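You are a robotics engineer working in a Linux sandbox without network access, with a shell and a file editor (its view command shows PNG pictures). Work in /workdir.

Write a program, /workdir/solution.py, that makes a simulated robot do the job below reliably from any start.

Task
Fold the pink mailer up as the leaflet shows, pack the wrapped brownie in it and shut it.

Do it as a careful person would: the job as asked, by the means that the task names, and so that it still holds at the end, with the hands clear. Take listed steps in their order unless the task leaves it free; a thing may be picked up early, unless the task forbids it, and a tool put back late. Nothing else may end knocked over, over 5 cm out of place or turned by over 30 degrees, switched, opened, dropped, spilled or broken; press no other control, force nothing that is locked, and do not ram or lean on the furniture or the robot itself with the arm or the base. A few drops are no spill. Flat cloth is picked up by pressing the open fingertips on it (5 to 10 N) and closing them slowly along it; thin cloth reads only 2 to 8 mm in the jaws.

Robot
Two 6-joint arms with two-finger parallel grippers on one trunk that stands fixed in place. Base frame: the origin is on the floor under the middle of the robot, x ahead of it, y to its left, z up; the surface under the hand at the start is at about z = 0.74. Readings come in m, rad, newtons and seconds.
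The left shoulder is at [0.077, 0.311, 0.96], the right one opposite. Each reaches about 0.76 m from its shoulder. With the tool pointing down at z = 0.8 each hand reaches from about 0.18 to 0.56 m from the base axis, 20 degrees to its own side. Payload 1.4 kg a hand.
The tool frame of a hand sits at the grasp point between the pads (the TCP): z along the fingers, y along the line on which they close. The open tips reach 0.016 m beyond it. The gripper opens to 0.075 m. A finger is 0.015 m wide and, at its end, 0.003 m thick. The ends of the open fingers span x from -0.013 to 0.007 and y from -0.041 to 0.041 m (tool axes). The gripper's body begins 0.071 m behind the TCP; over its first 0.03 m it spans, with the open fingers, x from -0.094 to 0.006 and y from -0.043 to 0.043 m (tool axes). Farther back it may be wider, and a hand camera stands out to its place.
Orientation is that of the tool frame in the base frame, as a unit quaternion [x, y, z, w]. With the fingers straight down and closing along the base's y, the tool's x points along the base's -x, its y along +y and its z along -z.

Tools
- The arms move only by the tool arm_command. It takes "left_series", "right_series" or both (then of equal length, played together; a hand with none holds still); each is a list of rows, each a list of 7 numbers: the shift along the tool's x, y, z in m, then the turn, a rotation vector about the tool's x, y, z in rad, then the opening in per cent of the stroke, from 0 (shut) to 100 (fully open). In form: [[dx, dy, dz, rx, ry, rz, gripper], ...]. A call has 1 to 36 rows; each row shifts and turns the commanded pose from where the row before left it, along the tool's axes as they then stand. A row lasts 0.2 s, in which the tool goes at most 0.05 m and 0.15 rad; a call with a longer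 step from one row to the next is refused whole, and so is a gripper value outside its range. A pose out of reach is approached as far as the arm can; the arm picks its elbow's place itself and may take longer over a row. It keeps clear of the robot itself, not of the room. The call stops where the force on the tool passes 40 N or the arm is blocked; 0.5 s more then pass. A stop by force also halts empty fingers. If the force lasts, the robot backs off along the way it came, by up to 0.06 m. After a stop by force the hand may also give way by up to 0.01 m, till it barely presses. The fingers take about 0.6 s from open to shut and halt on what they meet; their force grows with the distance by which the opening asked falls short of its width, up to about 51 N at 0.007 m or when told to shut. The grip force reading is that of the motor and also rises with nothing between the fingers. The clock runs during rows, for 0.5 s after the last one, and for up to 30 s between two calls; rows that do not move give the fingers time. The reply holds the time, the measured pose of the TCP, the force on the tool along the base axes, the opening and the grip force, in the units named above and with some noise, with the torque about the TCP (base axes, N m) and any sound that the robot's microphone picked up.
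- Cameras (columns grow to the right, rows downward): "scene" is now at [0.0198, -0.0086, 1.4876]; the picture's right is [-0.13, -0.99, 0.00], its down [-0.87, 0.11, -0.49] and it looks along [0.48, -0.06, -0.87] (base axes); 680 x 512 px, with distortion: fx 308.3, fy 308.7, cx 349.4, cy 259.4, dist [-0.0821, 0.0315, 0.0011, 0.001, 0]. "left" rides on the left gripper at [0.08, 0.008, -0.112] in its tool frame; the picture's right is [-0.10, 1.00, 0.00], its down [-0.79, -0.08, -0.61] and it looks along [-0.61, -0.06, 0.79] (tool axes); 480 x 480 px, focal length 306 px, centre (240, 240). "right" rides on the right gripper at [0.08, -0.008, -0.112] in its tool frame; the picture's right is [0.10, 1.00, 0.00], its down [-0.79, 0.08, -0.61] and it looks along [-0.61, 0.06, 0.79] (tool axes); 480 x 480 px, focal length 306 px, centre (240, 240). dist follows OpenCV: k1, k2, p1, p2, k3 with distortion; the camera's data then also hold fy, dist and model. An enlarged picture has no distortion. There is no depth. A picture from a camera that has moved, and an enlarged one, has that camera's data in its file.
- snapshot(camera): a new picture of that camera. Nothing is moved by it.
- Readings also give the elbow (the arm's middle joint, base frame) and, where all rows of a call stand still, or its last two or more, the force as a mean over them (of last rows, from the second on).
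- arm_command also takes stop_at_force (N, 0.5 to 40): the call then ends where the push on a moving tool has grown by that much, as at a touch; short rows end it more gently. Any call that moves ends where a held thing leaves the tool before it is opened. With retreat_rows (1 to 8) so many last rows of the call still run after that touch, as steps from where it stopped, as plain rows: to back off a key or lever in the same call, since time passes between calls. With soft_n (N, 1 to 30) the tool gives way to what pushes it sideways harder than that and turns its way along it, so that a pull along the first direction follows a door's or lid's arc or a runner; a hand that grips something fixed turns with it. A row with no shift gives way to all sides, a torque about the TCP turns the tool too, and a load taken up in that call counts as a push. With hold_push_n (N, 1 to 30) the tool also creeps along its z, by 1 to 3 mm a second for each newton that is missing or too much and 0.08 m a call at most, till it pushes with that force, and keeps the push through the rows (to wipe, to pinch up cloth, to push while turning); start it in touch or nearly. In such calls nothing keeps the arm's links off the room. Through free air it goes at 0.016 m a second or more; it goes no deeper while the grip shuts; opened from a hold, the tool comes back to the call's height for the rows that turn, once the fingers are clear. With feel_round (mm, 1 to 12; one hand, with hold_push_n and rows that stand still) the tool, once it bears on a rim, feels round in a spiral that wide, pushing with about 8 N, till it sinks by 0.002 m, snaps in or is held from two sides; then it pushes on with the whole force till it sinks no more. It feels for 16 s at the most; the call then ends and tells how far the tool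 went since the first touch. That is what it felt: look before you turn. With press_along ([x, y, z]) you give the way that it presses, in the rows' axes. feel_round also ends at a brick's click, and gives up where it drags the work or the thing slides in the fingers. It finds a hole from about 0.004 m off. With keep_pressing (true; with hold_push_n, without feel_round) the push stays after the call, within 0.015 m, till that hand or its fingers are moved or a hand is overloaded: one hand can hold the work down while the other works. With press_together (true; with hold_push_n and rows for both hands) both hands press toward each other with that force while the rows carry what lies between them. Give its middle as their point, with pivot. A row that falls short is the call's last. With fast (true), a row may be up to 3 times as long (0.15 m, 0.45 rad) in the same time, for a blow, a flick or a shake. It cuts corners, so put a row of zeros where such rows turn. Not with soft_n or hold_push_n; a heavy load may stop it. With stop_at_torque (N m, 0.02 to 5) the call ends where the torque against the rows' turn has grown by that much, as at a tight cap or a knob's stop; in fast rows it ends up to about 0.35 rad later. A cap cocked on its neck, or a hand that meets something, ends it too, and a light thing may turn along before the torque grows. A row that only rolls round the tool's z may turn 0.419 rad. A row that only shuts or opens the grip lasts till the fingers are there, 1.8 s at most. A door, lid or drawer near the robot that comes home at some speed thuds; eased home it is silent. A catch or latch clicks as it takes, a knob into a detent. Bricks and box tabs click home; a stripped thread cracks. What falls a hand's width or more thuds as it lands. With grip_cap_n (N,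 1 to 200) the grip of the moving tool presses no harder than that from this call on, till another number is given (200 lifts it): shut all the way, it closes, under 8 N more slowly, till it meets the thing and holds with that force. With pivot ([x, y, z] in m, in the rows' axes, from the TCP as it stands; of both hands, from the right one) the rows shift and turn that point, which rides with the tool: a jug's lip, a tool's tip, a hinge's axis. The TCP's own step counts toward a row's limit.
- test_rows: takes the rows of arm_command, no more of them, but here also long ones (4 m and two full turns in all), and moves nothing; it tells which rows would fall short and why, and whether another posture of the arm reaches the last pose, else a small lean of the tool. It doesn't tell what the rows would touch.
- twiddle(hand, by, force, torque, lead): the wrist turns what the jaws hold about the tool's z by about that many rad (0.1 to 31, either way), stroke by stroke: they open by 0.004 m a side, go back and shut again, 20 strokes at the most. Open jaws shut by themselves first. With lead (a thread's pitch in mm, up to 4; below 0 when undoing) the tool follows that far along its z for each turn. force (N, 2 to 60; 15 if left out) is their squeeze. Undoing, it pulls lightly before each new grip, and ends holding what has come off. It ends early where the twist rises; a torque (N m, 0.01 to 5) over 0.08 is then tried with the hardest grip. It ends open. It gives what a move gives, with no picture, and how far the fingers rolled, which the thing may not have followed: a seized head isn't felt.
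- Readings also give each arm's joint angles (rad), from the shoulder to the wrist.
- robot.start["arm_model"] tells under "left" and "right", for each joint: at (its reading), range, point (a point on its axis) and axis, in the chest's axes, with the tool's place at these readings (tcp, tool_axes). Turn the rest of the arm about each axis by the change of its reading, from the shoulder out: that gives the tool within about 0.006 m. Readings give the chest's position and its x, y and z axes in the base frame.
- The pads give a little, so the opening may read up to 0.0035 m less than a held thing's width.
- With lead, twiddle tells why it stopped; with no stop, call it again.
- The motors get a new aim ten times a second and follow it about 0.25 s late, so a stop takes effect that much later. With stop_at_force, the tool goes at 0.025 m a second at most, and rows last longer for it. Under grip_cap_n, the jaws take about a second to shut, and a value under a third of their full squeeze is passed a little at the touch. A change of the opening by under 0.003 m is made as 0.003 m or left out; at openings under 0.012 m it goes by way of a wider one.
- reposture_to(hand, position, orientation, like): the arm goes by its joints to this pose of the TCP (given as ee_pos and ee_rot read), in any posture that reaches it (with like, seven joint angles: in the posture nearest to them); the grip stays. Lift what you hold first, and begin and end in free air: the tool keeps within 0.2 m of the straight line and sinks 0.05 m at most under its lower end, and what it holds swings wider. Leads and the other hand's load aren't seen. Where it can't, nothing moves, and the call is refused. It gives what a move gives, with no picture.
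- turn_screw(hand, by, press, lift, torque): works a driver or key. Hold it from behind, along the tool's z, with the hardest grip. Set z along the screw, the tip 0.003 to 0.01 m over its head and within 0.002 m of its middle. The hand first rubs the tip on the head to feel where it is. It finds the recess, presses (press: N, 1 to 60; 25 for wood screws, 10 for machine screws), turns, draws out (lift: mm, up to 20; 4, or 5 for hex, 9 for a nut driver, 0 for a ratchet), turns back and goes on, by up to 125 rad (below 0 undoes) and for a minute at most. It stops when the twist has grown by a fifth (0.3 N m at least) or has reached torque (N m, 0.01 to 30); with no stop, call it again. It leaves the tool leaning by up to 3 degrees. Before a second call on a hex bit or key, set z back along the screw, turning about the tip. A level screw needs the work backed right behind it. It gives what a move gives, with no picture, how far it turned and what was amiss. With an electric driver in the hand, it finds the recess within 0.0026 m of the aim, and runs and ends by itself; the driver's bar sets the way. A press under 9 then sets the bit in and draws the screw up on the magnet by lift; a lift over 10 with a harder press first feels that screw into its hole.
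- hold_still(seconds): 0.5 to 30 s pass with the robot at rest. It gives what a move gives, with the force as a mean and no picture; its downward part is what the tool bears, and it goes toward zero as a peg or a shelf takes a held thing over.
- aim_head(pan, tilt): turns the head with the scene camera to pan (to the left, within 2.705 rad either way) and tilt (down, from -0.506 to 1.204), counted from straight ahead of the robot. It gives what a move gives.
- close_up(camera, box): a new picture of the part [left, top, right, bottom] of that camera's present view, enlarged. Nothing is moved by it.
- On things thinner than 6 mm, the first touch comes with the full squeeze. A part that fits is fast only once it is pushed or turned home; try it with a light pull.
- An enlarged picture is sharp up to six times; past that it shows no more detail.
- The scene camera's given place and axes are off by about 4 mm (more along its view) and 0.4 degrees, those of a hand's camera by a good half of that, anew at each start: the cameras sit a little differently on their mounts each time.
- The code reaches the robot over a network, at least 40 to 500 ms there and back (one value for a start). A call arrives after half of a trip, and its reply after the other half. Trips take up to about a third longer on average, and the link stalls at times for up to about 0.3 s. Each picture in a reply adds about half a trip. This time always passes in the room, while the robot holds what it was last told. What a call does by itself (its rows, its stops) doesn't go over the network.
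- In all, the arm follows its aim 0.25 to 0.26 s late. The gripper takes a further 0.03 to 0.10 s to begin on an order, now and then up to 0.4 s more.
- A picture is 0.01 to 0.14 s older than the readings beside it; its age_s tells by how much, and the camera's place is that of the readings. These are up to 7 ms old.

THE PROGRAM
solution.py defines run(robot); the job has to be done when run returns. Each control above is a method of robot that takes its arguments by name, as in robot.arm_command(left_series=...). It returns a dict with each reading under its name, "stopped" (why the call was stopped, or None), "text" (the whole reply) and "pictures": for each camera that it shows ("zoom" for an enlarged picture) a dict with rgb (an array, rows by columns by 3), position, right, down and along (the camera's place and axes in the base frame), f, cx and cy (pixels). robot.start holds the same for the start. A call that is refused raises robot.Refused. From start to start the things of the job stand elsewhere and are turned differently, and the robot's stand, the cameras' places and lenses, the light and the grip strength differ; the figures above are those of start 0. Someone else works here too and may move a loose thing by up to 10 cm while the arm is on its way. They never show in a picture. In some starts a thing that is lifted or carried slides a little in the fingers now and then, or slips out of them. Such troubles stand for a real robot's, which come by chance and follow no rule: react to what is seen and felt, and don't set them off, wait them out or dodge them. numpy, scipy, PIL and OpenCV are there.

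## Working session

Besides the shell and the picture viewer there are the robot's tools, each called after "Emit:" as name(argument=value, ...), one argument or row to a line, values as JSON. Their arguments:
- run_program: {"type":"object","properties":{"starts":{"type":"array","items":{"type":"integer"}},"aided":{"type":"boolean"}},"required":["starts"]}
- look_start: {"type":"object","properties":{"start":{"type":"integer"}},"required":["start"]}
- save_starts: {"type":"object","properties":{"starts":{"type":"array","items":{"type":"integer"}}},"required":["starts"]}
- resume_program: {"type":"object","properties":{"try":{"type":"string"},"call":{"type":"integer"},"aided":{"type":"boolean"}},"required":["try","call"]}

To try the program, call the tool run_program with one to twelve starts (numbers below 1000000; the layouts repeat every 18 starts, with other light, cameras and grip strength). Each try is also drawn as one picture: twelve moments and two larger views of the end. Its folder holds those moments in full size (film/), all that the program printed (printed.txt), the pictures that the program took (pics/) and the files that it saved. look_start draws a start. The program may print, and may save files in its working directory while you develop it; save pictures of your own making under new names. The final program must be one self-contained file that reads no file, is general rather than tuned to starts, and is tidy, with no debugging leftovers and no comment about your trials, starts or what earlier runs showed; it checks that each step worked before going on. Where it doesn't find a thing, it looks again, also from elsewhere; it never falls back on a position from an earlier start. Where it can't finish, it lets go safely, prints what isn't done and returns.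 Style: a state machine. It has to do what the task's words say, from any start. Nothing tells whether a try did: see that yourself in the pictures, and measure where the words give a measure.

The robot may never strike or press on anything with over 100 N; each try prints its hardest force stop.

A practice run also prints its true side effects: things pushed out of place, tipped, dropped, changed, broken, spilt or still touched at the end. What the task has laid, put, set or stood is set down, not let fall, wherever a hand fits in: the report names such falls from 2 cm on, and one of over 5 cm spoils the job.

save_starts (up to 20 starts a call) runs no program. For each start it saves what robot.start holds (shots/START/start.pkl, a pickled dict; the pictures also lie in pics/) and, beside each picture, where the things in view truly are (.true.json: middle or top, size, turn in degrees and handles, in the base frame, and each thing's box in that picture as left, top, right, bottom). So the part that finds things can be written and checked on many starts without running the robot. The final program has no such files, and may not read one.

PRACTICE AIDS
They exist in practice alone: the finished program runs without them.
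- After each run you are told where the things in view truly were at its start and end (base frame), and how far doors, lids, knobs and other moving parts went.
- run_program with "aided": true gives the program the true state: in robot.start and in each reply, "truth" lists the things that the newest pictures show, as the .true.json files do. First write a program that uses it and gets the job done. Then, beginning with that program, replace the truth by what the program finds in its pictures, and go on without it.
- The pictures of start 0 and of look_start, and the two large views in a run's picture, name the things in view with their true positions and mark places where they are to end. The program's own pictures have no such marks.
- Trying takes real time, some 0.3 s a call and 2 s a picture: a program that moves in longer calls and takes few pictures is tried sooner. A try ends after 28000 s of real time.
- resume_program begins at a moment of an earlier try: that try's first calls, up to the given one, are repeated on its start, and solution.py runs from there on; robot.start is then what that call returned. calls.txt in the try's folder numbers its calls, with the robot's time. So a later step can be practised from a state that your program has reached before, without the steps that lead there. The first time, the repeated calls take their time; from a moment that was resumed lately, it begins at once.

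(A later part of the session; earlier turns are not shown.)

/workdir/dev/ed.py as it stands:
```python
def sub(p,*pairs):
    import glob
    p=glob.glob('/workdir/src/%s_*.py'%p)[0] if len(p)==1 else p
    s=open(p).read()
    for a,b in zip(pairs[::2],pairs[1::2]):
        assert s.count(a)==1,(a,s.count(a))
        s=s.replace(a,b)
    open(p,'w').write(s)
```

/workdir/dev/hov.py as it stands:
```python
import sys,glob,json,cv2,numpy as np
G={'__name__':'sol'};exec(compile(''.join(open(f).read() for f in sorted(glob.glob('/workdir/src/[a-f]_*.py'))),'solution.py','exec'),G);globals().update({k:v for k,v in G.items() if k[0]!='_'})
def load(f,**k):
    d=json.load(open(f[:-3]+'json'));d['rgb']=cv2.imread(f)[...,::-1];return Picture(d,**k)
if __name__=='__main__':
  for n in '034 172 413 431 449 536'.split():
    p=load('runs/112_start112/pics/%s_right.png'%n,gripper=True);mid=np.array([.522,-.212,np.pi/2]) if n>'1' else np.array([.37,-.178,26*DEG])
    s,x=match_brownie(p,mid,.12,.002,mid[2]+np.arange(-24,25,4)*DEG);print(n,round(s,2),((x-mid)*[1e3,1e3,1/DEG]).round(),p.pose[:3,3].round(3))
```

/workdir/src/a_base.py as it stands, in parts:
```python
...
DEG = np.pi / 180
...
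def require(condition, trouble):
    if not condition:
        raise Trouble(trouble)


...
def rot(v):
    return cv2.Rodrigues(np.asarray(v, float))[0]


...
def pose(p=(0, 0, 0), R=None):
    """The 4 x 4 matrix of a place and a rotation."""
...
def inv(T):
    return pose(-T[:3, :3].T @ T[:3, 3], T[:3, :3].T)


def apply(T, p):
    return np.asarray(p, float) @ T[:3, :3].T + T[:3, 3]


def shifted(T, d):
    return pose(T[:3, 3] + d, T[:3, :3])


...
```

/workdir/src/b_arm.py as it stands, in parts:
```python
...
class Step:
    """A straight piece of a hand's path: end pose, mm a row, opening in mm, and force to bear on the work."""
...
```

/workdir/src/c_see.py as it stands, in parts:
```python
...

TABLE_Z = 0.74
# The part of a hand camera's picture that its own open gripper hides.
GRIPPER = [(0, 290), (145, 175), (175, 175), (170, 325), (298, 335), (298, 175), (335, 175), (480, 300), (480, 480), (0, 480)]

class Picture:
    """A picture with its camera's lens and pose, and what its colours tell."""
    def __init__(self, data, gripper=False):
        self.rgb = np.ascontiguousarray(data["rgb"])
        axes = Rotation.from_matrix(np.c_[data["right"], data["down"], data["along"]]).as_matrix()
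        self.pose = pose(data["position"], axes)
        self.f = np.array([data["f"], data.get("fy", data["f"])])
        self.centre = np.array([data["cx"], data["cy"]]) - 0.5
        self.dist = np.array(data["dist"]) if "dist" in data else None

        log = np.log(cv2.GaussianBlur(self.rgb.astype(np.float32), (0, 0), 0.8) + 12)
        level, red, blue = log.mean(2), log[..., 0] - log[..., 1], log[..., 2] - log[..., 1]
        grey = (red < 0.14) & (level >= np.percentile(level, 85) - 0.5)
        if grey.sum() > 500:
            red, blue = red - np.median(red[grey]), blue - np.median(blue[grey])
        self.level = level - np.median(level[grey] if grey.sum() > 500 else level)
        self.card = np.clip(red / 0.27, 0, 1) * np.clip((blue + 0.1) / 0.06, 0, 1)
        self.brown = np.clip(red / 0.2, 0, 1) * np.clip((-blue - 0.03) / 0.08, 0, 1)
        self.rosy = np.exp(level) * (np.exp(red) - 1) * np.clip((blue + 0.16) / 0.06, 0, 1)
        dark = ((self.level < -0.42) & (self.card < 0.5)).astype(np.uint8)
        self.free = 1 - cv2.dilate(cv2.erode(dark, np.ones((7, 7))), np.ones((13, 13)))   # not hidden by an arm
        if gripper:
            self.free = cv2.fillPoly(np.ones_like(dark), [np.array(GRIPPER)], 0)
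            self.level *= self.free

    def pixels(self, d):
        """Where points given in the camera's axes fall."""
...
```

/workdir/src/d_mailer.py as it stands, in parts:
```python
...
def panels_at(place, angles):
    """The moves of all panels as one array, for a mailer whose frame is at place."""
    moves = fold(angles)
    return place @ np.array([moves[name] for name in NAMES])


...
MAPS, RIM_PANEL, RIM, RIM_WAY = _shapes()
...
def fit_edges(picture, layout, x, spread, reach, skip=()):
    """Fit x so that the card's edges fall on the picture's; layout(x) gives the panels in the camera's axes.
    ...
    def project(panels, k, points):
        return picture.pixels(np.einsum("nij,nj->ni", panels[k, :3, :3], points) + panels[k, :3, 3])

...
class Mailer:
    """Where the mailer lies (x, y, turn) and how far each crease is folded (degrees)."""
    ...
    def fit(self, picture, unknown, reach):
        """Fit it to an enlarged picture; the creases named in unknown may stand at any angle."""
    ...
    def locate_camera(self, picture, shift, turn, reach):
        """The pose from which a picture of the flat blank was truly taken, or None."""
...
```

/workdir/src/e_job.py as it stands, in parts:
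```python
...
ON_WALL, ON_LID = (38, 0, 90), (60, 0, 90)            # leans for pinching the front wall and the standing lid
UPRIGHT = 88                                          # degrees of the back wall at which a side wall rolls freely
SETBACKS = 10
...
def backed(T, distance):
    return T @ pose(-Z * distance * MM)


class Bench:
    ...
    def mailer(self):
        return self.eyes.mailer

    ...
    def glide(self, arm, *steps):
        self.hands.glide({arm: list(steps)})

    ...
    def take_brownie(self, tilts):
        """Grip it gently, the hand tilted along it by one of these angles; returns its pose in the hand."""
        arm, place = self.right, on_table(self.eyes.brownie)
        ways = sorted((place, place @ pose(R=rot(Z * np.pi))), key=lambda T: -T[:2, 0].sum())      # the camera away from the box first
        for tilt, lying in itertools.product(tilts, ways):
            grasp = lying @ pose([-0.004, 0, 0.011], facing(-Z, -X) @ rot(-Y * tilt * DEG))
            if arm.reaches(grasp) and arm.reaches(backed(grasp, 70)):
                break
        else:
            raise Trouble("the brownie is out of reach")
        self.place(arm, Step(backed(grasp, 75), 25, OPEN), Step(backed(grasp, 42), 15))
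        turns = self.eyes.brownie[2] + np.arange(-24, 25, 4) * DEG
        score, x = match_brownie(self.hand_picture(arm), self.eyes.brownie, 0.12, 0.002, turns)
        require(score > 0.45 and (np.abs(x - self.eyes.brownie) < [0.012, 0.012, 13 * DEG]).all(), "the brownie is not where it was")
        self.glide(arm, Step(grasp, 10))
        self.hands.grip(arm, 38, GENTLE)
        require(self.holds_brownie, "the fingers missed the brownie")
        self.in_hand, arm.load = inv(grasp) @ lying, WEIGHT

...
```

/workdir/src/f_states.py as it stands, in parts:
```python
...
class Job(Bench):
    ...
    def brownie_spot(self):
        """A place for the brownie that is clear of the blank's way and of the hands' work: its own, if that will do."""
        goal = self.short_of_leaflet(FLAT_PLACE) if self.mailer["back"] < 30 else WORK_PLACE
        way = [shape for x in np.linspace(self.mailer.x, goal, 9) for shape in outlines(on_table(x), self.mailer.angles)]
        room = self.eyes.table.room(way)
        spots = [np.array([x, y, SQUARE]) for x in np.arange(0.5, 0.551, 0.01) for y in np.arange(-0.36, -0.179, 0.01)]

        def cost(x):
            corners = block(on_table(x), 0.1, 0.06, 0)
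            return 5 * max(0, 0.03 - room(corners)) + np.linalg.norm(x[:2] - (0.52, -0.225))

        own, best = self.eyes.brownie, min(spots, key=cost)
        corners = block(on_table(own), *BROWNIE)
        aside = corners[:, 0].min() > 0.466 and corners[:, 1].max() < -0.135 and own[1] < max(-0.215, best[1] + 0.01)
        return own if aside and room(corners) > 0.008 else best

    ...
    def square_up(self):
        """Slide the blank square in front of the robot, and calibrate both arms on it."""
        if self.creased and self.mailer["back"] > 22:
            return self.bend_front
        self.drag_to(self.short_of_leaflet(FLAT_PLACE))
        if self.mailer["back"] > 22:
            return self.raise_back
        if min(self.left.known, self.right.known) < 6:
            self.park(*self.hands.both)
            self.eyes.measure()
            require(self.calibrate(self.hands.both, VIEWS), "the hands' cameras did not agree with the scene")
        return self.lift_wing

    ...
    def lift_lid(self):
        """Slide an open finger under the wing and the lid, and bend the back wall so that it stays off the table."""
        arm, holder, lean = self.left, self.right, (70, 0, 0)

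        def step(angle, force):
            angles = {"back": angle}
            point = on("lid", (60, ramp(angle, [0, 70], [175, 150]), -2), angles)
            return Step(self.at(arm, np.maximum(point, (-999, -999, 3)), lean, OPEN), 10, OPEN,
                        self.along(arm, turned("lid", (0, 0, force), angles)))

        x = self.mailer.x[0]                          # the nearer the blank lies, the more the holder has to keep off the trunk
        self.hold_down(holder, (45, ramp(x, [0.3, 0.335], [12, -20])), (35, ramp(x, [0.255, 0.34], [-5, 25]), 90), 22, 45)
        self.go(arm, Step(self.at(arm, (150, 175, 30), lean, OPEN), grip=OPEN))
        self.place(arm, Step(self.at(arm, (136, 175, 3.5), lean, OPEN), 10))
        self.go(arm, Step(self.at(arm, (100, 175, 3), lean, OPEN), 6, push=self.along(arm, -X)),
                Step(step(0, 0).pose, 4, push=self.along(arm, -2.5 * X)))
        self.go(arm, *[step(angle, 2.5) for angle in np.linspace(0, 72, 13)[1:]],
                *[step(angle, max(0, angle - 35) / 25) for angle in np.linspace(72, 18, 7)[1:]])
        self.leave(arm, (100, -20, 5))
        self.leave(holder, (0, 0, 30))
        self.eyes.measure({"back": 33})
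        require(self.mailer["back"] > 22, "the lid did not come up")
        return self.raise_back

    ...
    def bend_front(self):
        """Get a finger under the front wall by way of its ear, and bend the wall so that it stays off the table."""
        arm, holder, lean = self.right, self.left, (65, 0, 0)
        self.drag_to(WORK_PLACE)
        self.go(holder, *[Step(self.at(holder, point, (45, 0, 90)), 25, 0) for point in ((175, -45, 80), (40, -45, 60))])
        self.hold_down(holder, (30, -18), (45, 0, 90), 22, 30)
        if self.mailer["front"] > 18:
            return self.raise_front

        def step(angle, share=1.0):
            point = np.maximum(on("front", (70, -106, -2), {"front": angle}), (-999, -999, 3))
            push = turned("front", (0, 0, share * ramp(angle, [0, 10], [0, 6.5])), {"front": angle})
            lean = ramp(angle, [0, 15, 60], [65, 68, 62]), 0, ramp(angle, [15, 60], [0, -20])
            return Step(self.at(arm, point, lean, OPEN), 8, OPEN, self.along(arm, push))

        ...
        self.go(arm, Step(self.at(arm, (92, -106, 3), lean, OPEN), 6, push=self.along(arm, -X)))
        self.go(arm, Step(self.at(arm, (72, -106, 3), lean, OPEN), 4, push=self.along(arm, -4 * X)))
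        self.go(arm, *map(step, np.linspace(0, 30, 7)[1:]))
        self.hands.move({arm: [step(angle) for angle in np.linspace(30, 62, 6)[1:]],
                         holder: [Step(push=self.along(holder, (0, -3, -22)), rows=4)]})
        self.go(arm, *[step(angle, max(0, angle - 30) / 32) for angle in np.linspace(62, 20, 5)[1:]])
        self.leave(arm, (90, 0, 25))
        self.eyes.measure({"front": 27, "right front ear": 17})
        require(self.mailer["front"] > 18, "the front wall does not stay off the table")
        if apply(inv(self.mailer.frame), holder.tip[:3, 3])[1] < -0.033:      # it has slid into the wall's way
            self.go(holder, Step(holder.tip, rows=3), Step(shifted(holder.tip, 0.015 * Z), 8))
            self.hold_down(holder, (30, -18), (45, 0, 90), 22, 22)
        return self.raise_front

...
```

```bash
cd /workdir && rm -rf old/src_ctx14 && cp -r src old/src_ctx14 && python3 - <<'E'
exec(open('dev/ed.py').read())
sub('e','''        require(score > 0.45 and (np.abs(x - self.eyes.brownie) < [0.012, 0.012, 13 * DEG]).all(), "the brownie is not where it was")
        self.glide(arm, Step(grasp, 10))
''','''        off = x - self.eyes.brownie
        require(score > 0.45 and (np.abs(off) < [0.025, 0.025, 13 * DEG]).all(), "the brownie is not where it was")
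        grasp, lying = (shifted(T, off * [1, 1, 0]) for T in (grasp, lying))      # the hand's own camera has the last word
        self.glide(arm, Step(backed(grasp, 40), 8), Step(grasp, 10))
''',
'''UPRIGHT = 88 ''','''LIFTED = 18                                           # degrees of a wall at which a finger gets under it
UPRIGHT = 88 ''')
sub('f','best[1] + 0.01)','best[1] + 0.02)',
'if self.creased and self.mailer["back"] > 22:','if self.creased and self.mailer["back"] > LIFTED:',
'''        if self.mailer["back"] > 22:
            return self.raise_back''','''        if self.mailer["back"] > LIFTED:
            return self.raise_back''',
'require(self.mailer["back"] > 22, "the lid','require(self.mailer["back"] > LIFTED, "the lid',
'if self.mailer["front"] > 18:','if self.mailer["front"] > LIFTED:',
'require(self.mailer["front"] > 18,','require(self.mailer["front"] > LIFTED,')
E
cat runs/112_start112/printed.txt 2>/dev/null | head -20; ls runs | tail -15; ls shots | head -50 | tr '\n' ' '; ls shots/500 shots/500/pics
```

```text
lift_lid: the lid did not come up
pack: the brownie is not where it was
pack: the brownie is not where it was
pack: the brownie is not where it was
pack: the brownie is not where it was
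pack: the brownie is not where it was
pack: the brownie is not where it was
pack: the brownie is not where it was
pack: the brownie is not where it was
pack: the brownie is not where it was
Not done: pack the brownie, shut the mailer.
104_start104
104_start106
104_start108
105_start103
106_start103
107_start103
108_start103
109_start103
110_start103
111_start103
112_start109
112_start110
112_start111
112_start112
112_start121
0 1 10 11 12 13 14 15 16 17 2 3 4 5 500 501 502 503 504 505 506 507 508 509 510 511 512 513 514 515 516 517 518 519 520 521 522 523 524 525 526 527 528 529 530 531 532 533 534 535 shots/500:
pics
start.pkl

shots/500/pics:
000_left.json
000_left.png
000_left.true.json
000_right.json
000_right.png
000_right.true.json
000_scene.json
000_scene.png
000_scene.true.json
```

```bash
cd /workdir && cat > dev/expo.py <<'E'
exec(open('/workdir/dev/hov.py').read().split("if __name__")[0])
import os
rows=[]
for d in sorted(glob.glob('shots/*'),key=lambda s:int(s.split('/')[1])):
    out=d.split('/')[1].rjust(4)
    for cam in ('scene','left','right'):
        f=d+'/pics/000_%s.png'%cam
        if not os.path.exists(f):continue
        p=load(f,gripper=cam!='scene');rgb=p.rgb.astype(float)
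        pink=(rgb[...,0]-rgb[...,1]>12)&(rgb[...,2]-rgb[...,1]>-8)&(rgb[...,0]>150)&(p.card>0.3)
        pink=cv2.erode(np.uint8(pink),np.ones((5,5)))>0
        if pink.sum()<200: out+=' | %-5s none                      '%cam;continue
        out+=' | %-5s %3d %3d %3d card %.2f clip %.2f'%(cam,*np.median(rgb[pink],0),np.median(p.card[pink]),(rgb[pink][:,0]>=254).mean())
    print(out)
E
OMP_NUM_THREADS=1 python3 dev/expo.py
```

```text
   0 | scene 216 160 161 card 0.95 clip 0.00 | left  244 180 178 card 0.93 clip 0.14 | right 213 157 162 card 1.00 clip 0.00
   1 | scene 220 161 164 card 0.98 clip 0.00 | left  216 153 154 card 1.00 clip 0.00 | right 226 161 163 card 1.00 clip 0.00
   2 | scene 200 142 140 card 1.00 clip 0.00 | left  218 155 151 card 1.00 clip 0.00 | right 218 152 148 card 1.00 clip 0.00
   3 | scene 216 159 161 card 1.00 clip 0.00 | left  220 158 159 card 1.00 clip 0.00 | right 186 124 121 card 1.00 clip 0.00
   4 | scene 198 145 149 card 1.00 clip 0.00 | left  213 153 154 card 1.00 clip 0.00 | right 212 153 153 card 1.00 clip 0.00
   5 | scene 221 163 165 card 1.00 clip 0.00 | left  198 142 145 card 1.00 clip 0.00 | right 192 122 131 card 1.00 clip 0.01
   6 | scene 159 135 140 card 0.42 clip 0.10 | left  221 163 167 card 0.99 clip 0.00 | right 219 158 162 card 1.00 clip 0.00
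   7 | scene 201 151 158 card 1.00 clip 0.00 | left  226 152 148 card 1.00 clip 0.00 | right 170 109 125 card 1.00 clip 0.00
   8 | scene 228 166 172 card 1.00 clip 0.01 | left  254 196 200 card 0.72 clip 0.57 | right 203 152 158 card 1.00 clip 0.00
   9 | scene 233 167 166 card 1.00 clip 0.01 | left  251 180 179 card 0.94 clip 0.42 | right 207 150 149 card 1.00 clip 0.00
  10 | scene 183 109 112 card 1.00 clip 0.00 | left  none                       | right 161  97 102 card 1.00 clip 0.00
  11 | scene 173 103 107 card 1.00 clip 0.00 | left  210 153 155 card 1.00 clip 0.00 | right none                      
  12 | scene 213 155 162 card 1.00 clip 0.03 | left  213 152 157 card 1.00 clip 0.00 | right 210 151 157 card 1.00 clip 0.00
  13 | scene 217 161 164 card 1.00 clip 0.00 | left  254 190 189 card 0.84 clip 0.57 | right 216 153 152 card 1.00 clip 0.00
  14 | scene 210 153 161 card 1.00 clip 0.00 | left  229 173 186 card 1.00 clip 0.00 | right 241 172 180 card 1.00 clip 0.16
  15 | scene 169 146 145 card 0.41 clip 0.10 | left  240 175 174 card 0.93 clip 0.24 | right 177 116 118 card 1.00 clip 0.00
  16 | scene 223 161 163 card 1.00 clip 0.02 | left  217 157 159 card 1.00 clip 0.00 | right 195 144 148 card 1.00 clip 0.00
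  17 | scene 253 194 194 card 0.79 clip 0.48 | left  163 111 106 card 1.00 clip 0.00 | right 177 110 118 card 1.00 clip 0.00
 500 | scene 198 130 134 card 1.00 clip 0.00 | left  187 130 132 card 1.00 clip 0.00 | right 199 140 143 card 1.00 clip 0.00
 501 | scene 211 152 151 card 1.00 clip 0.00 | left  243 181 182 card 1.00 clip 0.05 | right 176 108 117 card 1.00 clip 0.00
 502 | scene 234 140 145 card 1.00 clip 0.14 | left  254 198 200 card 0.82 clip 0.54 | right 248 185 184 card 0.89 clip 0.17
 503 | scene 243 179 176 card 0.87 clip 0.15 | left  242 176 172 card 0.93 clip 0.09 | right 200 123 129 card 1.00 clip 0.00
 504 | scene 210 157 157 card 0.91 clip 0.00 | left  249 181 181 card 0.84 clip 0.37 | right 253 189 187 card 0.78 clip 0.47
 505 | scene 225 170 179 card 1.00 clip 0.00 | left  241 179 186 card 1.00 clip 0.05 | right 166 106 120 card 1.00 clip 0.00
 506 | scene 179 149 157 card 1.00 clip 0.00 | left  198 139 135 card 1.00 clip 0.00 | right 171 120 115 card 1.00 clip 0.00
 507 | scene 237 165 160 card 1.00 clip 0.14 | left  162 102  97 card 1.00 clip 0.00 | right none                      
 508 | scene 187 138 147 card 1.00 clip 0.00 | left  201 145 157 card 1.00 clip 0.00 | right 216 142 160 card 1.00 clip 0.00
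 509 | scene 229 144 148 card 1.00 clip 0.06 | left  164 102  97 card 1.00 clip 0.00 | right 254 187 184 card 0.80 clip 0.51
 510 | scene 195 126 125 card 1.00 clip 0.00 | left  none                       | right 169 102 108 card 1.00 clip 0.00
 511 | scene 196 152 168 card 1.00 clip 0.00 | left  250 193 209 card 1.00 clip 0.35 | right 232 166 173 card 1.00 clip 0.24
 512 | scene 215 144 139 card 1.00 clip 0.00 | left  224 166 168 card 1.00 clip 0.00 | right 232 163 165 card 1.00 clip 0.07
 513 | scene 162 143 149 card 0.45 clip 0.21 | left  224 171 175 card 0.97 clip 0.00 | right 202 151 157 card 1.00 clip 0.00
 514 | scene 194 136 139 card 1.00 clip 0.00 | left  233 170 177 card 1.00 clip 0.02 | right 169 113 133 card 1.00 clip 0.00
 515 | scene 197 135 145 card 1.00 clip 0.00 | left  188 146 164 card 1.00 clip 0.00 | right 205 145 153 card 1.00 clip 0.00
 516 | scene 219 159 166 card 1.00 clip 0.00 | left  189 146 158 card 1.00 clip 0.00 | right 202 144 150 card 1.00 clip 0.00
 517 | scene 195 144 156 card 1.00 clip 0.00 | left  218 162 177 card 1.00 clip 0.00 | right 218 141 160 card 1.00 clip 0.06
 518 | scene 171 143 145 card 0.44 clip 0.24 | left  227 177 185 card 1.00 clip 0.00 | right 255 217 222 card 0.53 clip 0.68
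 519 | scene 225 169 169 card 0.87 clip 0.00 | left  223 163 160 card 0.98 clip 0.00 | right 205 134 141 card 1.00 clip 0.00
 520 | scene 181 131 132 card 1.00 clip 0.00 | left  166 136 146 card 1.00 clip 0.00 | right 177 129 129 card 1.00 clip 0.00
 521 | scene 210 144 139 card 1.00 clip 0.00 | left  223 154 152 card 1.00 clip 0.00 | right 205 121 129 card 1.00 clip 0.00
 522 | scene 212 148 150 card 1.00 clip 0.00 | left  207 144 144 card 1.00 clip 0.00 | right 158 100 111 card 1.00 clip 0.00
 523 | scene none                       | left  210 151 145 card 1.00 clip 0.00 | right 200 140 135 card 1.00 clip 0.00
 524 | scene 205 142 142 card 1.00 clip 0.00 | left  250 181 178 card 0.87 clip 0.42 | right 203 148 148 card 1.00 clip 0.00
 525 | scene 210 154 162 card 1.00 clip 0.01 | left  201 152 162 card 1.00 clip 0.00 | right 232 171 181 card 1.00 clip 0.16
 526 | scene 192 137 138 card 1.00 clip 0.00 | left  203 144 144 card 1.00 clip 0.00 | right 208 146 146 card 1.00 clip 0.00
 527 | scene 219 149 144 card 1.00 clip 0.10 | left  247 183 182 card 1.00 clip 0.32 | right 221 163 162 card 1.00 clip 0.00
 528 | scene 199 136 141 card 1.00 clip 0.00 | left  179 126 130 card 1.00 clip 0.00 | right 215 158 165 card 1.00 clip 0.00
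 529 | scene 204 158 172 card 1.00 clip 0.00 | left  219 163 172 card 1.00 clip 0.00 | right 227 170 181 card 1.00 clip 0.01
 530 | scene 204 143 138 card 1.00 clip 0.00 | left  215 145 151 card 1.00 clip 0.00 | right none                      
 531 | scene 249 181 180 card 1.00 clip 0.34 | left  206 140 136 card 1.00 clip 0.00 | right 203 124 139 card 1.00 clip 0.00
 532 | scene 213 153 147 card 1.00 clip 0.00 | left  169 114 108 card 1.00 clip 0.00 | right 177 105 109 card 1.00 clip 0.00
 533 | scene 225 162 163 card 0.99 clip 0.00 | left  227 167 163 card 0.98 clip 0.00 | right 217 157 153 card 1.00 clip 0.00
 534 | scene 181 108 111 card 1.00 clip 0.00 | left  none                       | right 170 124 119 card 1.00 clip 0.00
 535 | scene 225 159 156 card 1.00 clip 0.00 | left  222 160 156 card 1.00 clip 0.00 | right 198 130 143 card 1.00 clip 0.00
 536 | scene 229 174 175 card 0.82 clip 0.00 | left  224 166 165 card 0.93 clip 0.00 | right 222 165 163 card 0.96 clip 0.00
 537 | scene 252 179 181 card 0.97 clip 0.40 | left  191 143 148 card 1.00 clip 0.00 | right 187 124 127 card 1.00 clip 0.00
 538 | scene 173 103 107 card 1.00 clip 0.00 | left  197 139 137 card 1.00 clip 0.00 | right 176 116 110 card 1.00 clip 0.00
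 539 | scene 185 134 133 card 0.95 clip 0.00 | left  210 152 152 card 1.00 clip 0.00 | right 166 101 112 card 1.00 clip 0.00
```

```bash
cd /workdir && cat > dev/expo2.py <<'E'
exec(open('/workdir/dev/hov.py').read().split("if __name__")[0])
ims=[]
for s,cam in [a.split(':') for a in sys.argv[1:]]:
    p=load('shots/%s/pics/000_%s.png'%(s,cam),gripper=cam!='scene')
    im=np.vstack([p.rgb[...,::-1],cv2.cvtColor(np.uint8(p.card*255),8)])
    ims.append(cv2.resize(im,(int(im.shape[1]*700/im.shape[0]),700),interpolation=cv2.INTER_AREA))
cv2.imwrite('view/a.png',np.hstack(ims))
E
OMP_NUM_THREADS=1 python3 dev/expo2.py 518:right 17:scene 518:scene 523:scene
```

```text
(no output)
```

View /workdir/view/a.png

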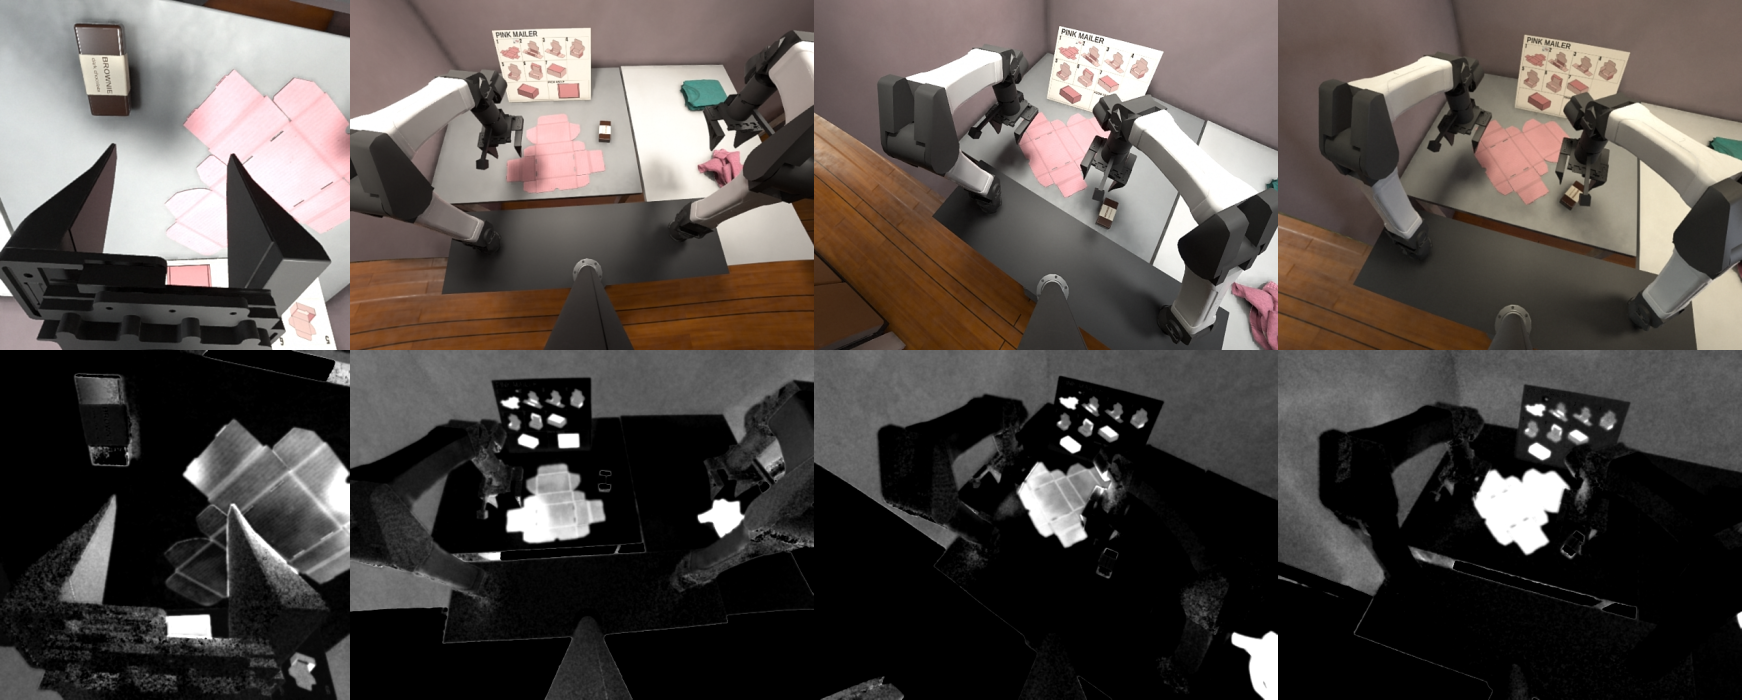

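```bash
cd /workdir && cat > dev/calr2.py <<'E'
exec(open('/workdir/dev/hov.py').read().split("if __name__")[0])
import os
def loadg(f,g,**k):
    d=json.load(open(f[:-3]+'json'));d['rgb']=np.uint8(np.clip(cv2.imread(f)[...,::-1]*g,0,255));return Picture(d,**k)
def run(r,x0,gains):
    fs=sorted(glob.glob(r+'/pics/*.png'));z=[f for f in fs if 'zoom' in f]
    m=Mailer(x0);Z0=load(z[1]);m.fit(Z0,[],(24,16,10));m.fit(Z0,[],(6,))
    true=m.locate_camera(Z0,.005,.005,(5,3,3))
    hs=[f for f in fs if 'right' in f and not f.endswith('000_right.png')];nxt=[f for f in z if f>hs[0]][0];hs=[f for f in hs if f<nxt]
    print(r);ref={}
    for g in gains:
        p=loadg(z[1],g);m2=Mailer(m.x+[.004,.004,.02]);m2.fit(p,[],(24,16,10));out='g %.2f scene met %.2f wrong %.2f d %s |'%(g,m2.met,m2.wrong,((m2.x-m.x)*[1e3,1e3,100]).round(1))
        for f in hs:
            p=loadg(f,g,gripper=True);panels=panels_at(m.frame,m.angles)
            cam=lambda x:pose(p.pose[:3,3]+x[:3],rot(x[3:])@p.pose[:3,:3])
            x,met,n=fit_edges(p,lambda x:inv(cam(x))@panels,np.zeros(6),[.01]*3+[.1]*3,(40,30,20,14,8,5,3,3))
            t=apply(cam(x),[0,.05,.13]);ref.setdefault(f,t)
            out+=' %3d/%3d=%.2f %4.1f'%(met,n,met/max(n,1),1e3*np.linalg.norm(t-ref[f]))
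        print(out)
run('runs/104_start106',[.38,.103,-54*DEG],[1,1.1,1.2]);run('runs/112_start110',[.346,-.044,-30*DEG],[1,1.15,1.3,1.45,1.6])
E
OMP_NUM_THREADS=1 python3 dev/calr2.py
python3 - <<'E'
exec(open('/workdir/dev/ed.py').read())
sub('c','''        if grey.sum() > 500:
            red, blue = red - np.median(red[grey]), blue - np.median(blue[grey])
        self.level = level - np.median(level[grey] if grey.sum() > 500 else level)
        self.card = np.clip(red / 0.27, 0, 1) * np.clip((blue + 0.1) / 0.06, 0, 1)
''','''        warm, cool = (np.median(colour[grey]) if grey.sum() > 500 else 0 for colour in (red, blue))
        red, blue = red - warm, blue - cool
        headroom = np.log(255 + 12) - log[..., 1]     # in glare the red clips, and pink turns pale
        self.level = level - np.median(level[grey] if grey.sum() > 500 else level)
        self.card = np.clip(red / np.clip(headroom - warm, 0.1, 0.27), 0, 1) * np.clip((blue + 0.1) / 0.06, 0, 1)
''','''            self.level *= self.free
''','''            self.level *= self.free
        self.free[headroom < 0.03] = 0
''')
E
echo NEW; OMP_NUM_THREADS=1 python3 dev/calr2.py
```

```text
runs/104_start106
g 1.00 scene met 0.55 wrong 0.02 d [0. 0. 0.] | 245/438=0.56  0.0 268/350=0.77  0.0 181/289=0.63  0.0 158/240=0.66  0.0
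g 1.10 scene met 0.55 wrong 0.01 d [-0.1 -0.  -0.1] | 235/431=0.55 12.2 235/347=0.68  1.1 152/287=0.53  1.8 150/237=0.63  4.1
g 1.20 scene met 0.49 wrong 0.00 d [-0.8 -0.2 -0.2] | 223/431=0.52 11.2 208/350=0.59  0.6 133/274=0.49 19.5 146/236=0.62  4.9
runs/112_start110
g 1.00 scene met 0.68 wrong 0.01 d [-0.  0. -0.] | 322/336=0.96  0.0 292/294=0.99  0.0 212/260=0.82  0.0 240/279=0.86  0.0 277/280=0.99  0.0
g 1.15 scene met 0.68 wrong 0.01 d [-0.  0. -0.] | 288/336=0.86  1.5 285/295=0.97  0.7 216/255=0.85  5.9 231/278=0.83  0.7 272/281=0.97  0.2
g 1.30 scene met 0.55 wrong 0.01 d [-0.4 -0.3 -0.3] | 273/334=0.82  4.8 271/314=0.86  4.3 217/255=0.85  7.9 193/287=0.67  1.2 262/288=0.91  2.7
g 1.45 scene met 0.47 wrong 0.00 d [-0.7 -0.6 -0.2] | 228/334=0.68  3.0 249/316=0.79  4.9 143/262=0.55  3.9 174/287=0.61  4.7 235/285=0.82  4.2
g 1.60 scene met 0.48 wrong 0.38 d [-2.1 -0.2 -0.5] | 172/329=0.52  6.3 222/291=0.76  1.6  99/264=0.38  2.2 106/279=0.38  7.1 211/286=0.74  3.4
NEW
runs/104_start106
g 1.00 scene met 0.55 wrong 0.02 d [ 0. -0. -0.] | 253/429=0.59  0.0 266/350=0.76  0.0 183/289=0.63  0.0 146/221=0.66  0.0
g 1.10 scene met 0.55 wrong 0.02 d [-0.1 -0.  -0.1] | 211/300=0.70  8.1 235/348=0.68  1.2 156/283=0.55  2.6 136/187=0.73  4.9
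g 1.20 scene met 0.49 wrong 0.02 d [-0.8 -0.2 -0.2] | 210/246=0.85  6.7 198/311=0.64  0.8 154/286=0.54 18.5 123/145=0.85  8.2
runs/112_start110
g 1.00 scene met 0.68 wrong 0.01 d [-0.  0.  0.] | 323/336=0.96  0.0 292/294=0.99  0.0 213/260=0.82  0.0 240/279=0.86  0.0 277/280=0.99  0.0
g 1.15 scene met 0.68 wrong 0.01 d [-0.  0. -0.] | 287/336=0.85  1.5 284/294=0.97  0.8 217/255=0.85  5.9 232/278=0.83  0.6 272/281=0.97  0.1
g 1.30 scene met 0.54 wrong 0.02 d [-0.4 -0.4 -0.3] | 271/335=0.81  4.8 261/312=0.84  4.8 192/226=0.85  5.4 200/278=0.72  1.5 260/286=0.91  2.6
g 1.45 scene met 0.48 wrong 0.02 d [-0.7 -0.6 -0.2] | 198/267=0.74  3.7 219/295=0.74  5.2  79/105=0.75  2.1 128/194=0.66  2.2 240/284=0.85  4.6
g 1.60 scene met 0.58 wrong 0.01 d [-2.2 -0.2 -0.4] | 158/201=0.79 12.7 203/233=0.87  6.7  75/ 88=0.85  4.1  98/129=0.76  8.6 182/217=0.84  5.1
```

```bash
cd /workdir && cat > dev/calr3.py <<'E'
exec(open('/workdir/dev/calr2.py').read().split("def run")[0])
def show(r,x0,k,g):
    fs=sorted(glob.glob(r+'/pics/*.png'));z=[f for f in fs if 'zoom' in f]
    m=Mailer(x0);Z0=load(z[1]);m.fit(Z0,[],(24,16,10));m.fit(Z0,[],(6,))
    hs=[f for f in fs if 'right' in f and not f.endswith('000_right.png')]
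    p=loadg(hs[k],g,gripper=True);panels=panels_at(m.frame,m.angles)
    cam=lambda x:pose(p.pose[:3,3]+x[:3],rot(x[3:])@p.pose[:3,:3])
    x,met,n=fit_edges(p,lambda x:inv(cam(x))@panels,np.zeros(6),[.01]*3+[.1]*3,(40,30,20,14,8,5,3,3))
    print(met,n,(x*[1e3,1e3,1e3,57,57,57]).round(1))
    p.pose=cam(x);im=cv2.resize(p.rgb[...,::-1],None,fx=2,fy=2,interpolation=cv2.INTER_CUBIC)
    pts=np.einsum('nij,nj->ni',panels[RIM_PANEL,:3,:3],RIM)+panels[RIM_PANEL,:3,3]
    for q,w in zip(p.project(pts),RIM[:,2]):
        if w>0 and (np.abs(q)<600).all():cv2.circle(im,np.int32((q*2+.5)*16).tolist(),16,(0,160,0),-1,cv2.LINE_AA,4)
    return im[:760]
cv2.imwrite('view/a.png',np.hstack([show('runs/112_start110',[.346,-.044,-30*DEG],2,1),show('runs/104_start106',[.38,.103,-54*DEG],2,1)]))
E
OMP_NUM_THREADS=1 python3 dev/calr3.py
```

```text
213 260 [ 3.2 -0.7 -5.7  2.2 -1.   1.7]
183 289 [ 2.8  4.6  2.8 -2.2 -3.8  3.3]
```

View /workdir/view/a.png

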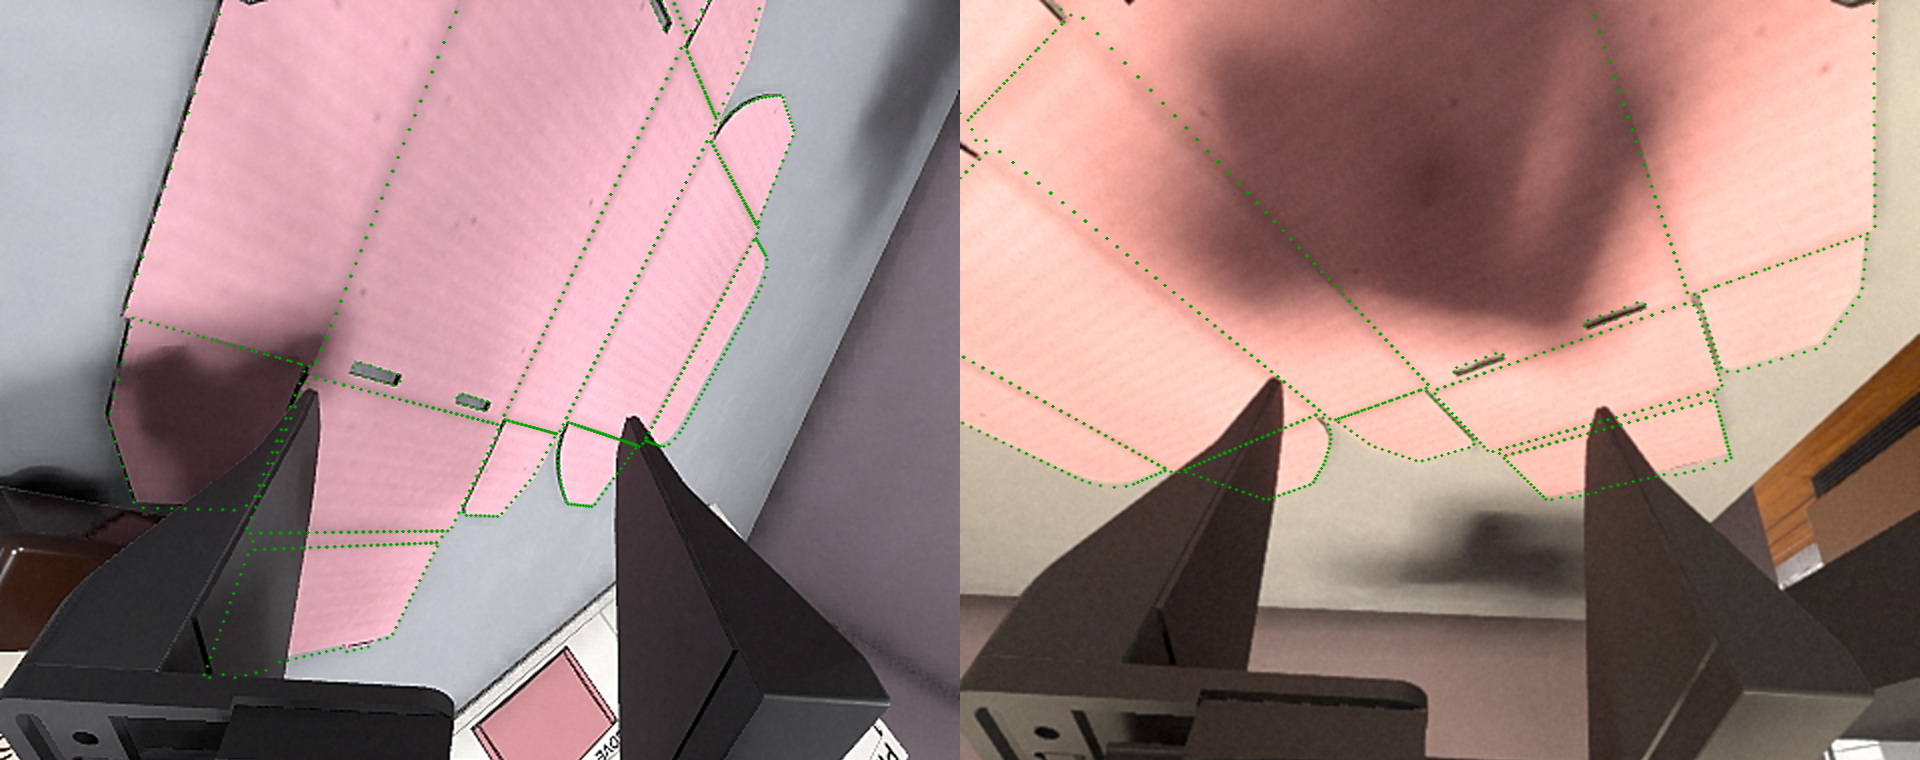

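```bash
cd /workdir && python3 - <<'E'
exec(open('/workdir/dev/ed.py').read())
sub('c','''        red, blue = red - warm, blue - cool
        headroom = np.log(255 + 12) - log[..., 1]     # in glare the red clips, and pink turns pale
''','''        headroom = np.log(255 + 12) - log[..., 1]     # in glare the red clips, and pink turns pale
        red, blue = (red - warm) / np.clip((headroom - warm) / 0.3, 0.33, 1), blue - cool
''','np.clip(red / np.clip(headroom - warm, 0.1, 0.27), 0, 1)','np.clip(red / 0.27, 0, 1)')
E
echo NEW2; OMP_NUM_THREADS=1 python3 dev/calr2.py
```

```text
NEW2
runs/104_start106
g 1.00 scene met 0.55 wrong 0.02 d [0. 0. 0.] | 279/438=0.64  0.0 294/354=0.83  0.0 268/290=0.92  0.0 188/216=0.87  0.0
g 1.10 scene met 0.55 wrong 0.02 d [0.8 0.  0.1] | 220/291=0.76  9.4 249/354=0.70  1.5 182/287=0.63  5.5 136/188=0.72  5.0
g 1.20 scene met 0.57 wrong 0.02 d [ 1.1  0.3 -0. ] | 199/239=0.83  3.8 164/279=0.59  5.1 153/291=0.53 25.2 107/137=0.78  3.3
runs/112_start110
g 1.00 scene met 0.68 wrong 0.01 d [-0.  0. -0.] | 321/336=0.96  0.0 287/294=0.98  0.0 209/263=0.79  0.0 243/279=0.87  0.0 277/280=0.99  0.0
g 1.15 scene met 0.68 wrong 0.01 d [-0.  0. -0.] | 310/336=0.92  0.5 267/294=0.91  0.7 210/262=0.80  1.6 246/279=0.88  0.4 271/279=0.97  0.5
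g 1.30 scene met 0.66 wrong 0.02 d [ 0.5 -0.1  0.1] | 279/335=0.83  4.4 257/295=0.87  1.8 187/238=0.79  7.0 236/281=0.84  2.0 257/281=0.91  0.7
g 1.45 scene met 0.64 wrong 0.02 d [ 0.7 -0.2  0.1] | 192/274=0.70  2.7 221/291=0.76  5.7  73/ 86=0.85  6.1 144/207=0.70  0.9 235/280=0.84  2.6
g 1.60 scene met 0.63 wrong 0.01 d [-0.4 -0.4 -0.5] | 169/200=0.84 10.2 195/233=0.84  8.5  58/ 82=0.71  5.2  94/145=0.65  4.0 182/220=0.83  5.8
```

```bash
cd /workdir && python3 - <<'E'
exec(open('/workdir/dev/ed.py').read())
sub('c','''        log = np.log(cv2.GaussianBlur(self.rgb.astype(np.float32), (0, 0), 0.8) + 12)
''','''        log = np.log((cv2.GaussianBlur(self.rgb.astype(np.float32), (0, 0), 0.8) + 12))
'''.replace('np.log((','np.log(').replace('12))','12)'),'''headroom = np.log(255 + 12) - log[..., 1]     # in glare''','''headroom = WHITE - log[..., 1]                # in glare''',
'''TABLE_Z = 0.74
''','''TABLE_Z = 0.74
WHITE = np.log(np.float32(255 + 12))
''')
E
OMP_NUM_THREADS=1 python3 dev/openr.py > /tmp/new.txt; cut -c1-170 /tmp/new.txt; sed -n 1,35p src/c_see.py
```

```text
068_start0 True met 0.97 -> 0.97 moved 0.0 0.0 fix [-1.1  1.9 -1.2 -0.1 -0.1 -0. ] x [438.6  75.3 -61.1]
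075_start1 True met 0.98 -> 0.98 moved 0.0 0.0 fix [ 3.2  2.5  4.6 -0.2  0.3 -0.1] x [ 499.7  173.  -133.4]
082_start2 True met 0.97 -> 0.99 moved 0.1 0.0 fix [-1.8 -1.9 -4.2  0.1 -0.2  0. ] x [342.8 -46.4 -30.4]
070_start3 True met 0.98 -> 0.98 moved 0.0 0.0 fix [-1.9 -1.6 -4.5  0.2 -0.2  0. ] x [304.7 139.7 -55.5]
075_start4 True met 0.99 -> 0.99 moved 0.0 0.0 fix [ 0.3 -2.3  0.6  0.2  0.   0. ] x [ 285.    44.5 -108. ]
090_start6 True met 0.93 -> 0.94 moved 0.0 0.0 fix [ 0.8 -1.   1.5  0.   0.1  0. ] x [425.3  92.4 -57.8]
082_start7 True met 0.68 -> 0.99 moved 0.1 0.0 fix [ -0.2   2.3 -10.9  -0.3  -0.3   0. ] x [417.4  10.7 -97.4]
094_start13 True met 0.90 -> 0.99 moved 0.1 0.0 fix [-3.   1.4 -6.4 -0.1 -0.4 -0. ] x [312.2 133.8 -81.7]
090_start8 True met 0.75 -> 0.97 moved 0.2 0.0 fix [-2.4  5.  -8.5 -0.3 -0.4 -0. ] x [ 346.   251.3 -116. ]
094_start14 True met 0.82 -> 0.96 moved 0.1 0.0 fix [ 4.1 -8.3  8.3  0.5  0.5  0.1] x [ 392.8  276.3 -120.7]
094_start16 True met 0.72 -> 0.96 moved 0.1 0.0 fix [ -1.7  -1.8 -10.8   0.3  -0.4  -0. ] x [379.9 103.1 -54.5]
097_start25 True met 0.98 -> 0.97 moved 0.0 0.0 fix [-1.  -1.5 -3.   0.1 -0.2  0. ] x [415.8  10.9 -97.2]
097_start27 True met 0.98 -> 0.99 moved 0.0 0.0 fix [-0.4 -1.2 -3.1  0.1 -0.1  0. ] x [402.9 118.  -62.3]
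097_start28 True met 0.96 -> 0.96 moved 0.0 0.0 fix [-0.4 -0.3 -1.9  0.1 -0.1 -0. ] x [365.6 244.4 -60.5]
097_start29 True met 0.95 -> 0.96 moved 0.0 0.0 fix [-0.7  3.9 -1.2 -0.3 -0.1 -0. ] x [ 356.1  239.8 -113.6]
099_start19 True met 0.99 -> 0.99 moved 0.0 0.0 fix [-0.5 -3.2  1.5  0.2  0.   0. ] x [ 488.1  164.5 -133.4]
099_start24 True met 0.98 -> 0.99 moved 0.0 0.0 fix [ 1.  -3.5 -2.2  0.3 -0.   0.1] x [424.2  87.4 -58. ]
099_start30 True met 0.87 -> 0.99 moved 0.1 0.0 fix [ 3.  -0.7  7.2  0.   0.4 -0. ] x [331.1 186.4 -88.5]
099_start33 True met 0.76 -> 0.87 moved 0.2 0.0 fix [-0.3  2.9 -4.8 -0.2 -0.2  0.1] x [421.2 220.9 -73.9]
099_start35 True met 0.97 -> 0.99 moved 0.0 0.0 fix [-2.2 -0.  -4.3  0.  -0.3  0. ] x [370.3 116.2 -86.4]
100_start21 True met 0.85 -> 0.98 moved 0.1 0.0 fix [-2.6 -2.8 -9.4  0.3 -0.4  0. ] x [308.2 139.5 -55.8]
100_start22 True met 0.97 -> 0.99 moved 0.1 0.0 fix [-2.4 -1.4 -4.6  0.1 -0.3  0. ] x [ 287.3   48.9 -108. ]
100_start23 True met 0.91 -> 0.99 moved 0.1 0.0 fix [ 1.8 -4.3  5.6  0.3  0.3  0.1] x [341.1  -4.4 -84.9]
100_start26 True met 0.92 -> 0.94 moved 0.1 0.0 fix [-2.3  0.2 -4.6  0.  -0.3 -0. ] x [ 341.   248.2 -116.5]
100_start36 True met 0.92 -> 0.92 moved 0.0 0.0 fix [-2.1  2.7 -2.4 -0.1 -0.2 -0.1] x [436.   75.4 -61.7]
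100_start38 True met 0.99 -> 1.00 moved 0.1 0.0 fix [-2.   0.7 -2.8 -0.  -0.2 -0. ] x [348.2 -41.3 -30.4]
111_start103 True met 0.99 -> 0.99 moved 0.1 0.0 fix [ 0.2  0.7  2.1 -0.1  0.1 -0. ] x [302.9 127.4 -81.4]
104_start106 True met 0.54 -> 0.95 moved 0.1 0.0 fix [  0.6   1.6 -15.4   0.1  -0.3  -0.1] x [381.  105.9 -54.1]
104_start108 True met 0.86 -> 0.96 moved 0.0 0.0 fix [ 2.6  1.2  8.9 -0.2  0.4  0. ] x [449.9  72.4 -61.1]
112_start109 True met 0.94 -> 0.98 moved 0.1 0.0 fix [-0.6  4.5 -4.8 -0.3 -0.2 -0. ] x [ 492.4  174.7 -132.8]
112_start110 True met 0.68 -> 0.99 moved 0.3 0.0 fix [ 1.7 -6.1 -9.6  0.5 -0.1 -0. ] x [348.7 -37.8 -29.9]
112_start111 True met 0.99 -> 0.99 moved 0.0 0.0 fix [-0.4 -1.5 -0.8  0.1 -0.   0. ] x [297.8 141.7 -55.9]
112_start112 True met 0.84 -> 0.99 moved 0.1 0.0 fix [ 3.4 -2.9  8.3  0.2  0.4 -0. ] x [ 278.2   54.  -107.8]
112_start121 True met 0.91 -> 0.98 moved 0.1 0.0 fix [-3.   1.1 -5.8 -0.1 -0.4 -0. ] x [308.7 127.4 -81.7]
# ---------------------------------------------------------------- pictures

TABLE_Z = 0.74
WHITE = np.log(np.float32(255 + 12))
# The part of a hand camera's picture that its own open gripper hides.
GRIPPER = [(0, 290), (145, 175), (175, 175), (170, 325), (298, 335), (298, 175), (335, 175), (480, 300), (480, 480), (0, 480)]


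class Picture:
    """A picture with its camera's lens and pose, and what its colours tell."""

    def __init__(self, data, gripper=False):
        self.rgb = np.ascontiguousarray(data["rgb"])
        axes = Rotation.from_matrix(np.c_[data["right"], data["down"], data["along"]]).as_matrix()
        self.pose = pose(data["position"], axes)
        self.f = np.array([data["f"], data.get("fy", data["f"])])
        self.centre = np.array([data["cx"], data["cy"]]) - 0.5
        self.dist = np.array(data["dist"]) if "dist" in data else None

        log = np.log(cv2.GaussianBlur(self.rgb.astype(np.float32), (0, 0), 0.8) + 12)
        level, red, blue = log.mean(2), log[..., 0] - log[..., 1], log[..., 2] - log[..., 1]
        grey = (red < 0.14) & (level >= np.percentile(level, 85) - 0.5)
        warm, cool = (np.median(colour[grey]) if grey.sum() > 500 else 0 for colour in (red, blue))
        headroom = WHITE - log[..., 1]                # in glare the red clips, and pink turns pale
        red, blue = (red - warm) / np.clip((headroom - warm) / 0.3, 0.33, 1), blue - cool
        self.level = level - np.median(level[grey] if grey.sum() > 500 else level)
        self.card = np.clip(red / 0.27, 0, 1) * np.clip((blue + 0.1) / 0.06, 0, 1)
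        self.brown = np.clip(red / 0.2, 0, 1) * np.clip((-blue - 0.03) / 0.08, 0, 1)
        self.rosy = np.exp(level) * (np.exp(red) - 1) * np.clip((blue + 0.16) / 0.06, 0, 1)
        dark = ((self.level < -0.42) & (self.card < 0.5)).astype(np.uint8)
        self.free = 1 - cv2.dilate(cv2.erode(dark, np.ones((7, 7))), np.ones((13, 13)))   # not hidden by an arm
        if gripper:
            self.free = cv2.fillPoly(np.ones_like(dark), [np.array(GRIPPER)], 0)
            self.level *= self.free
        self.free[headroom < 0.03] = 0
```

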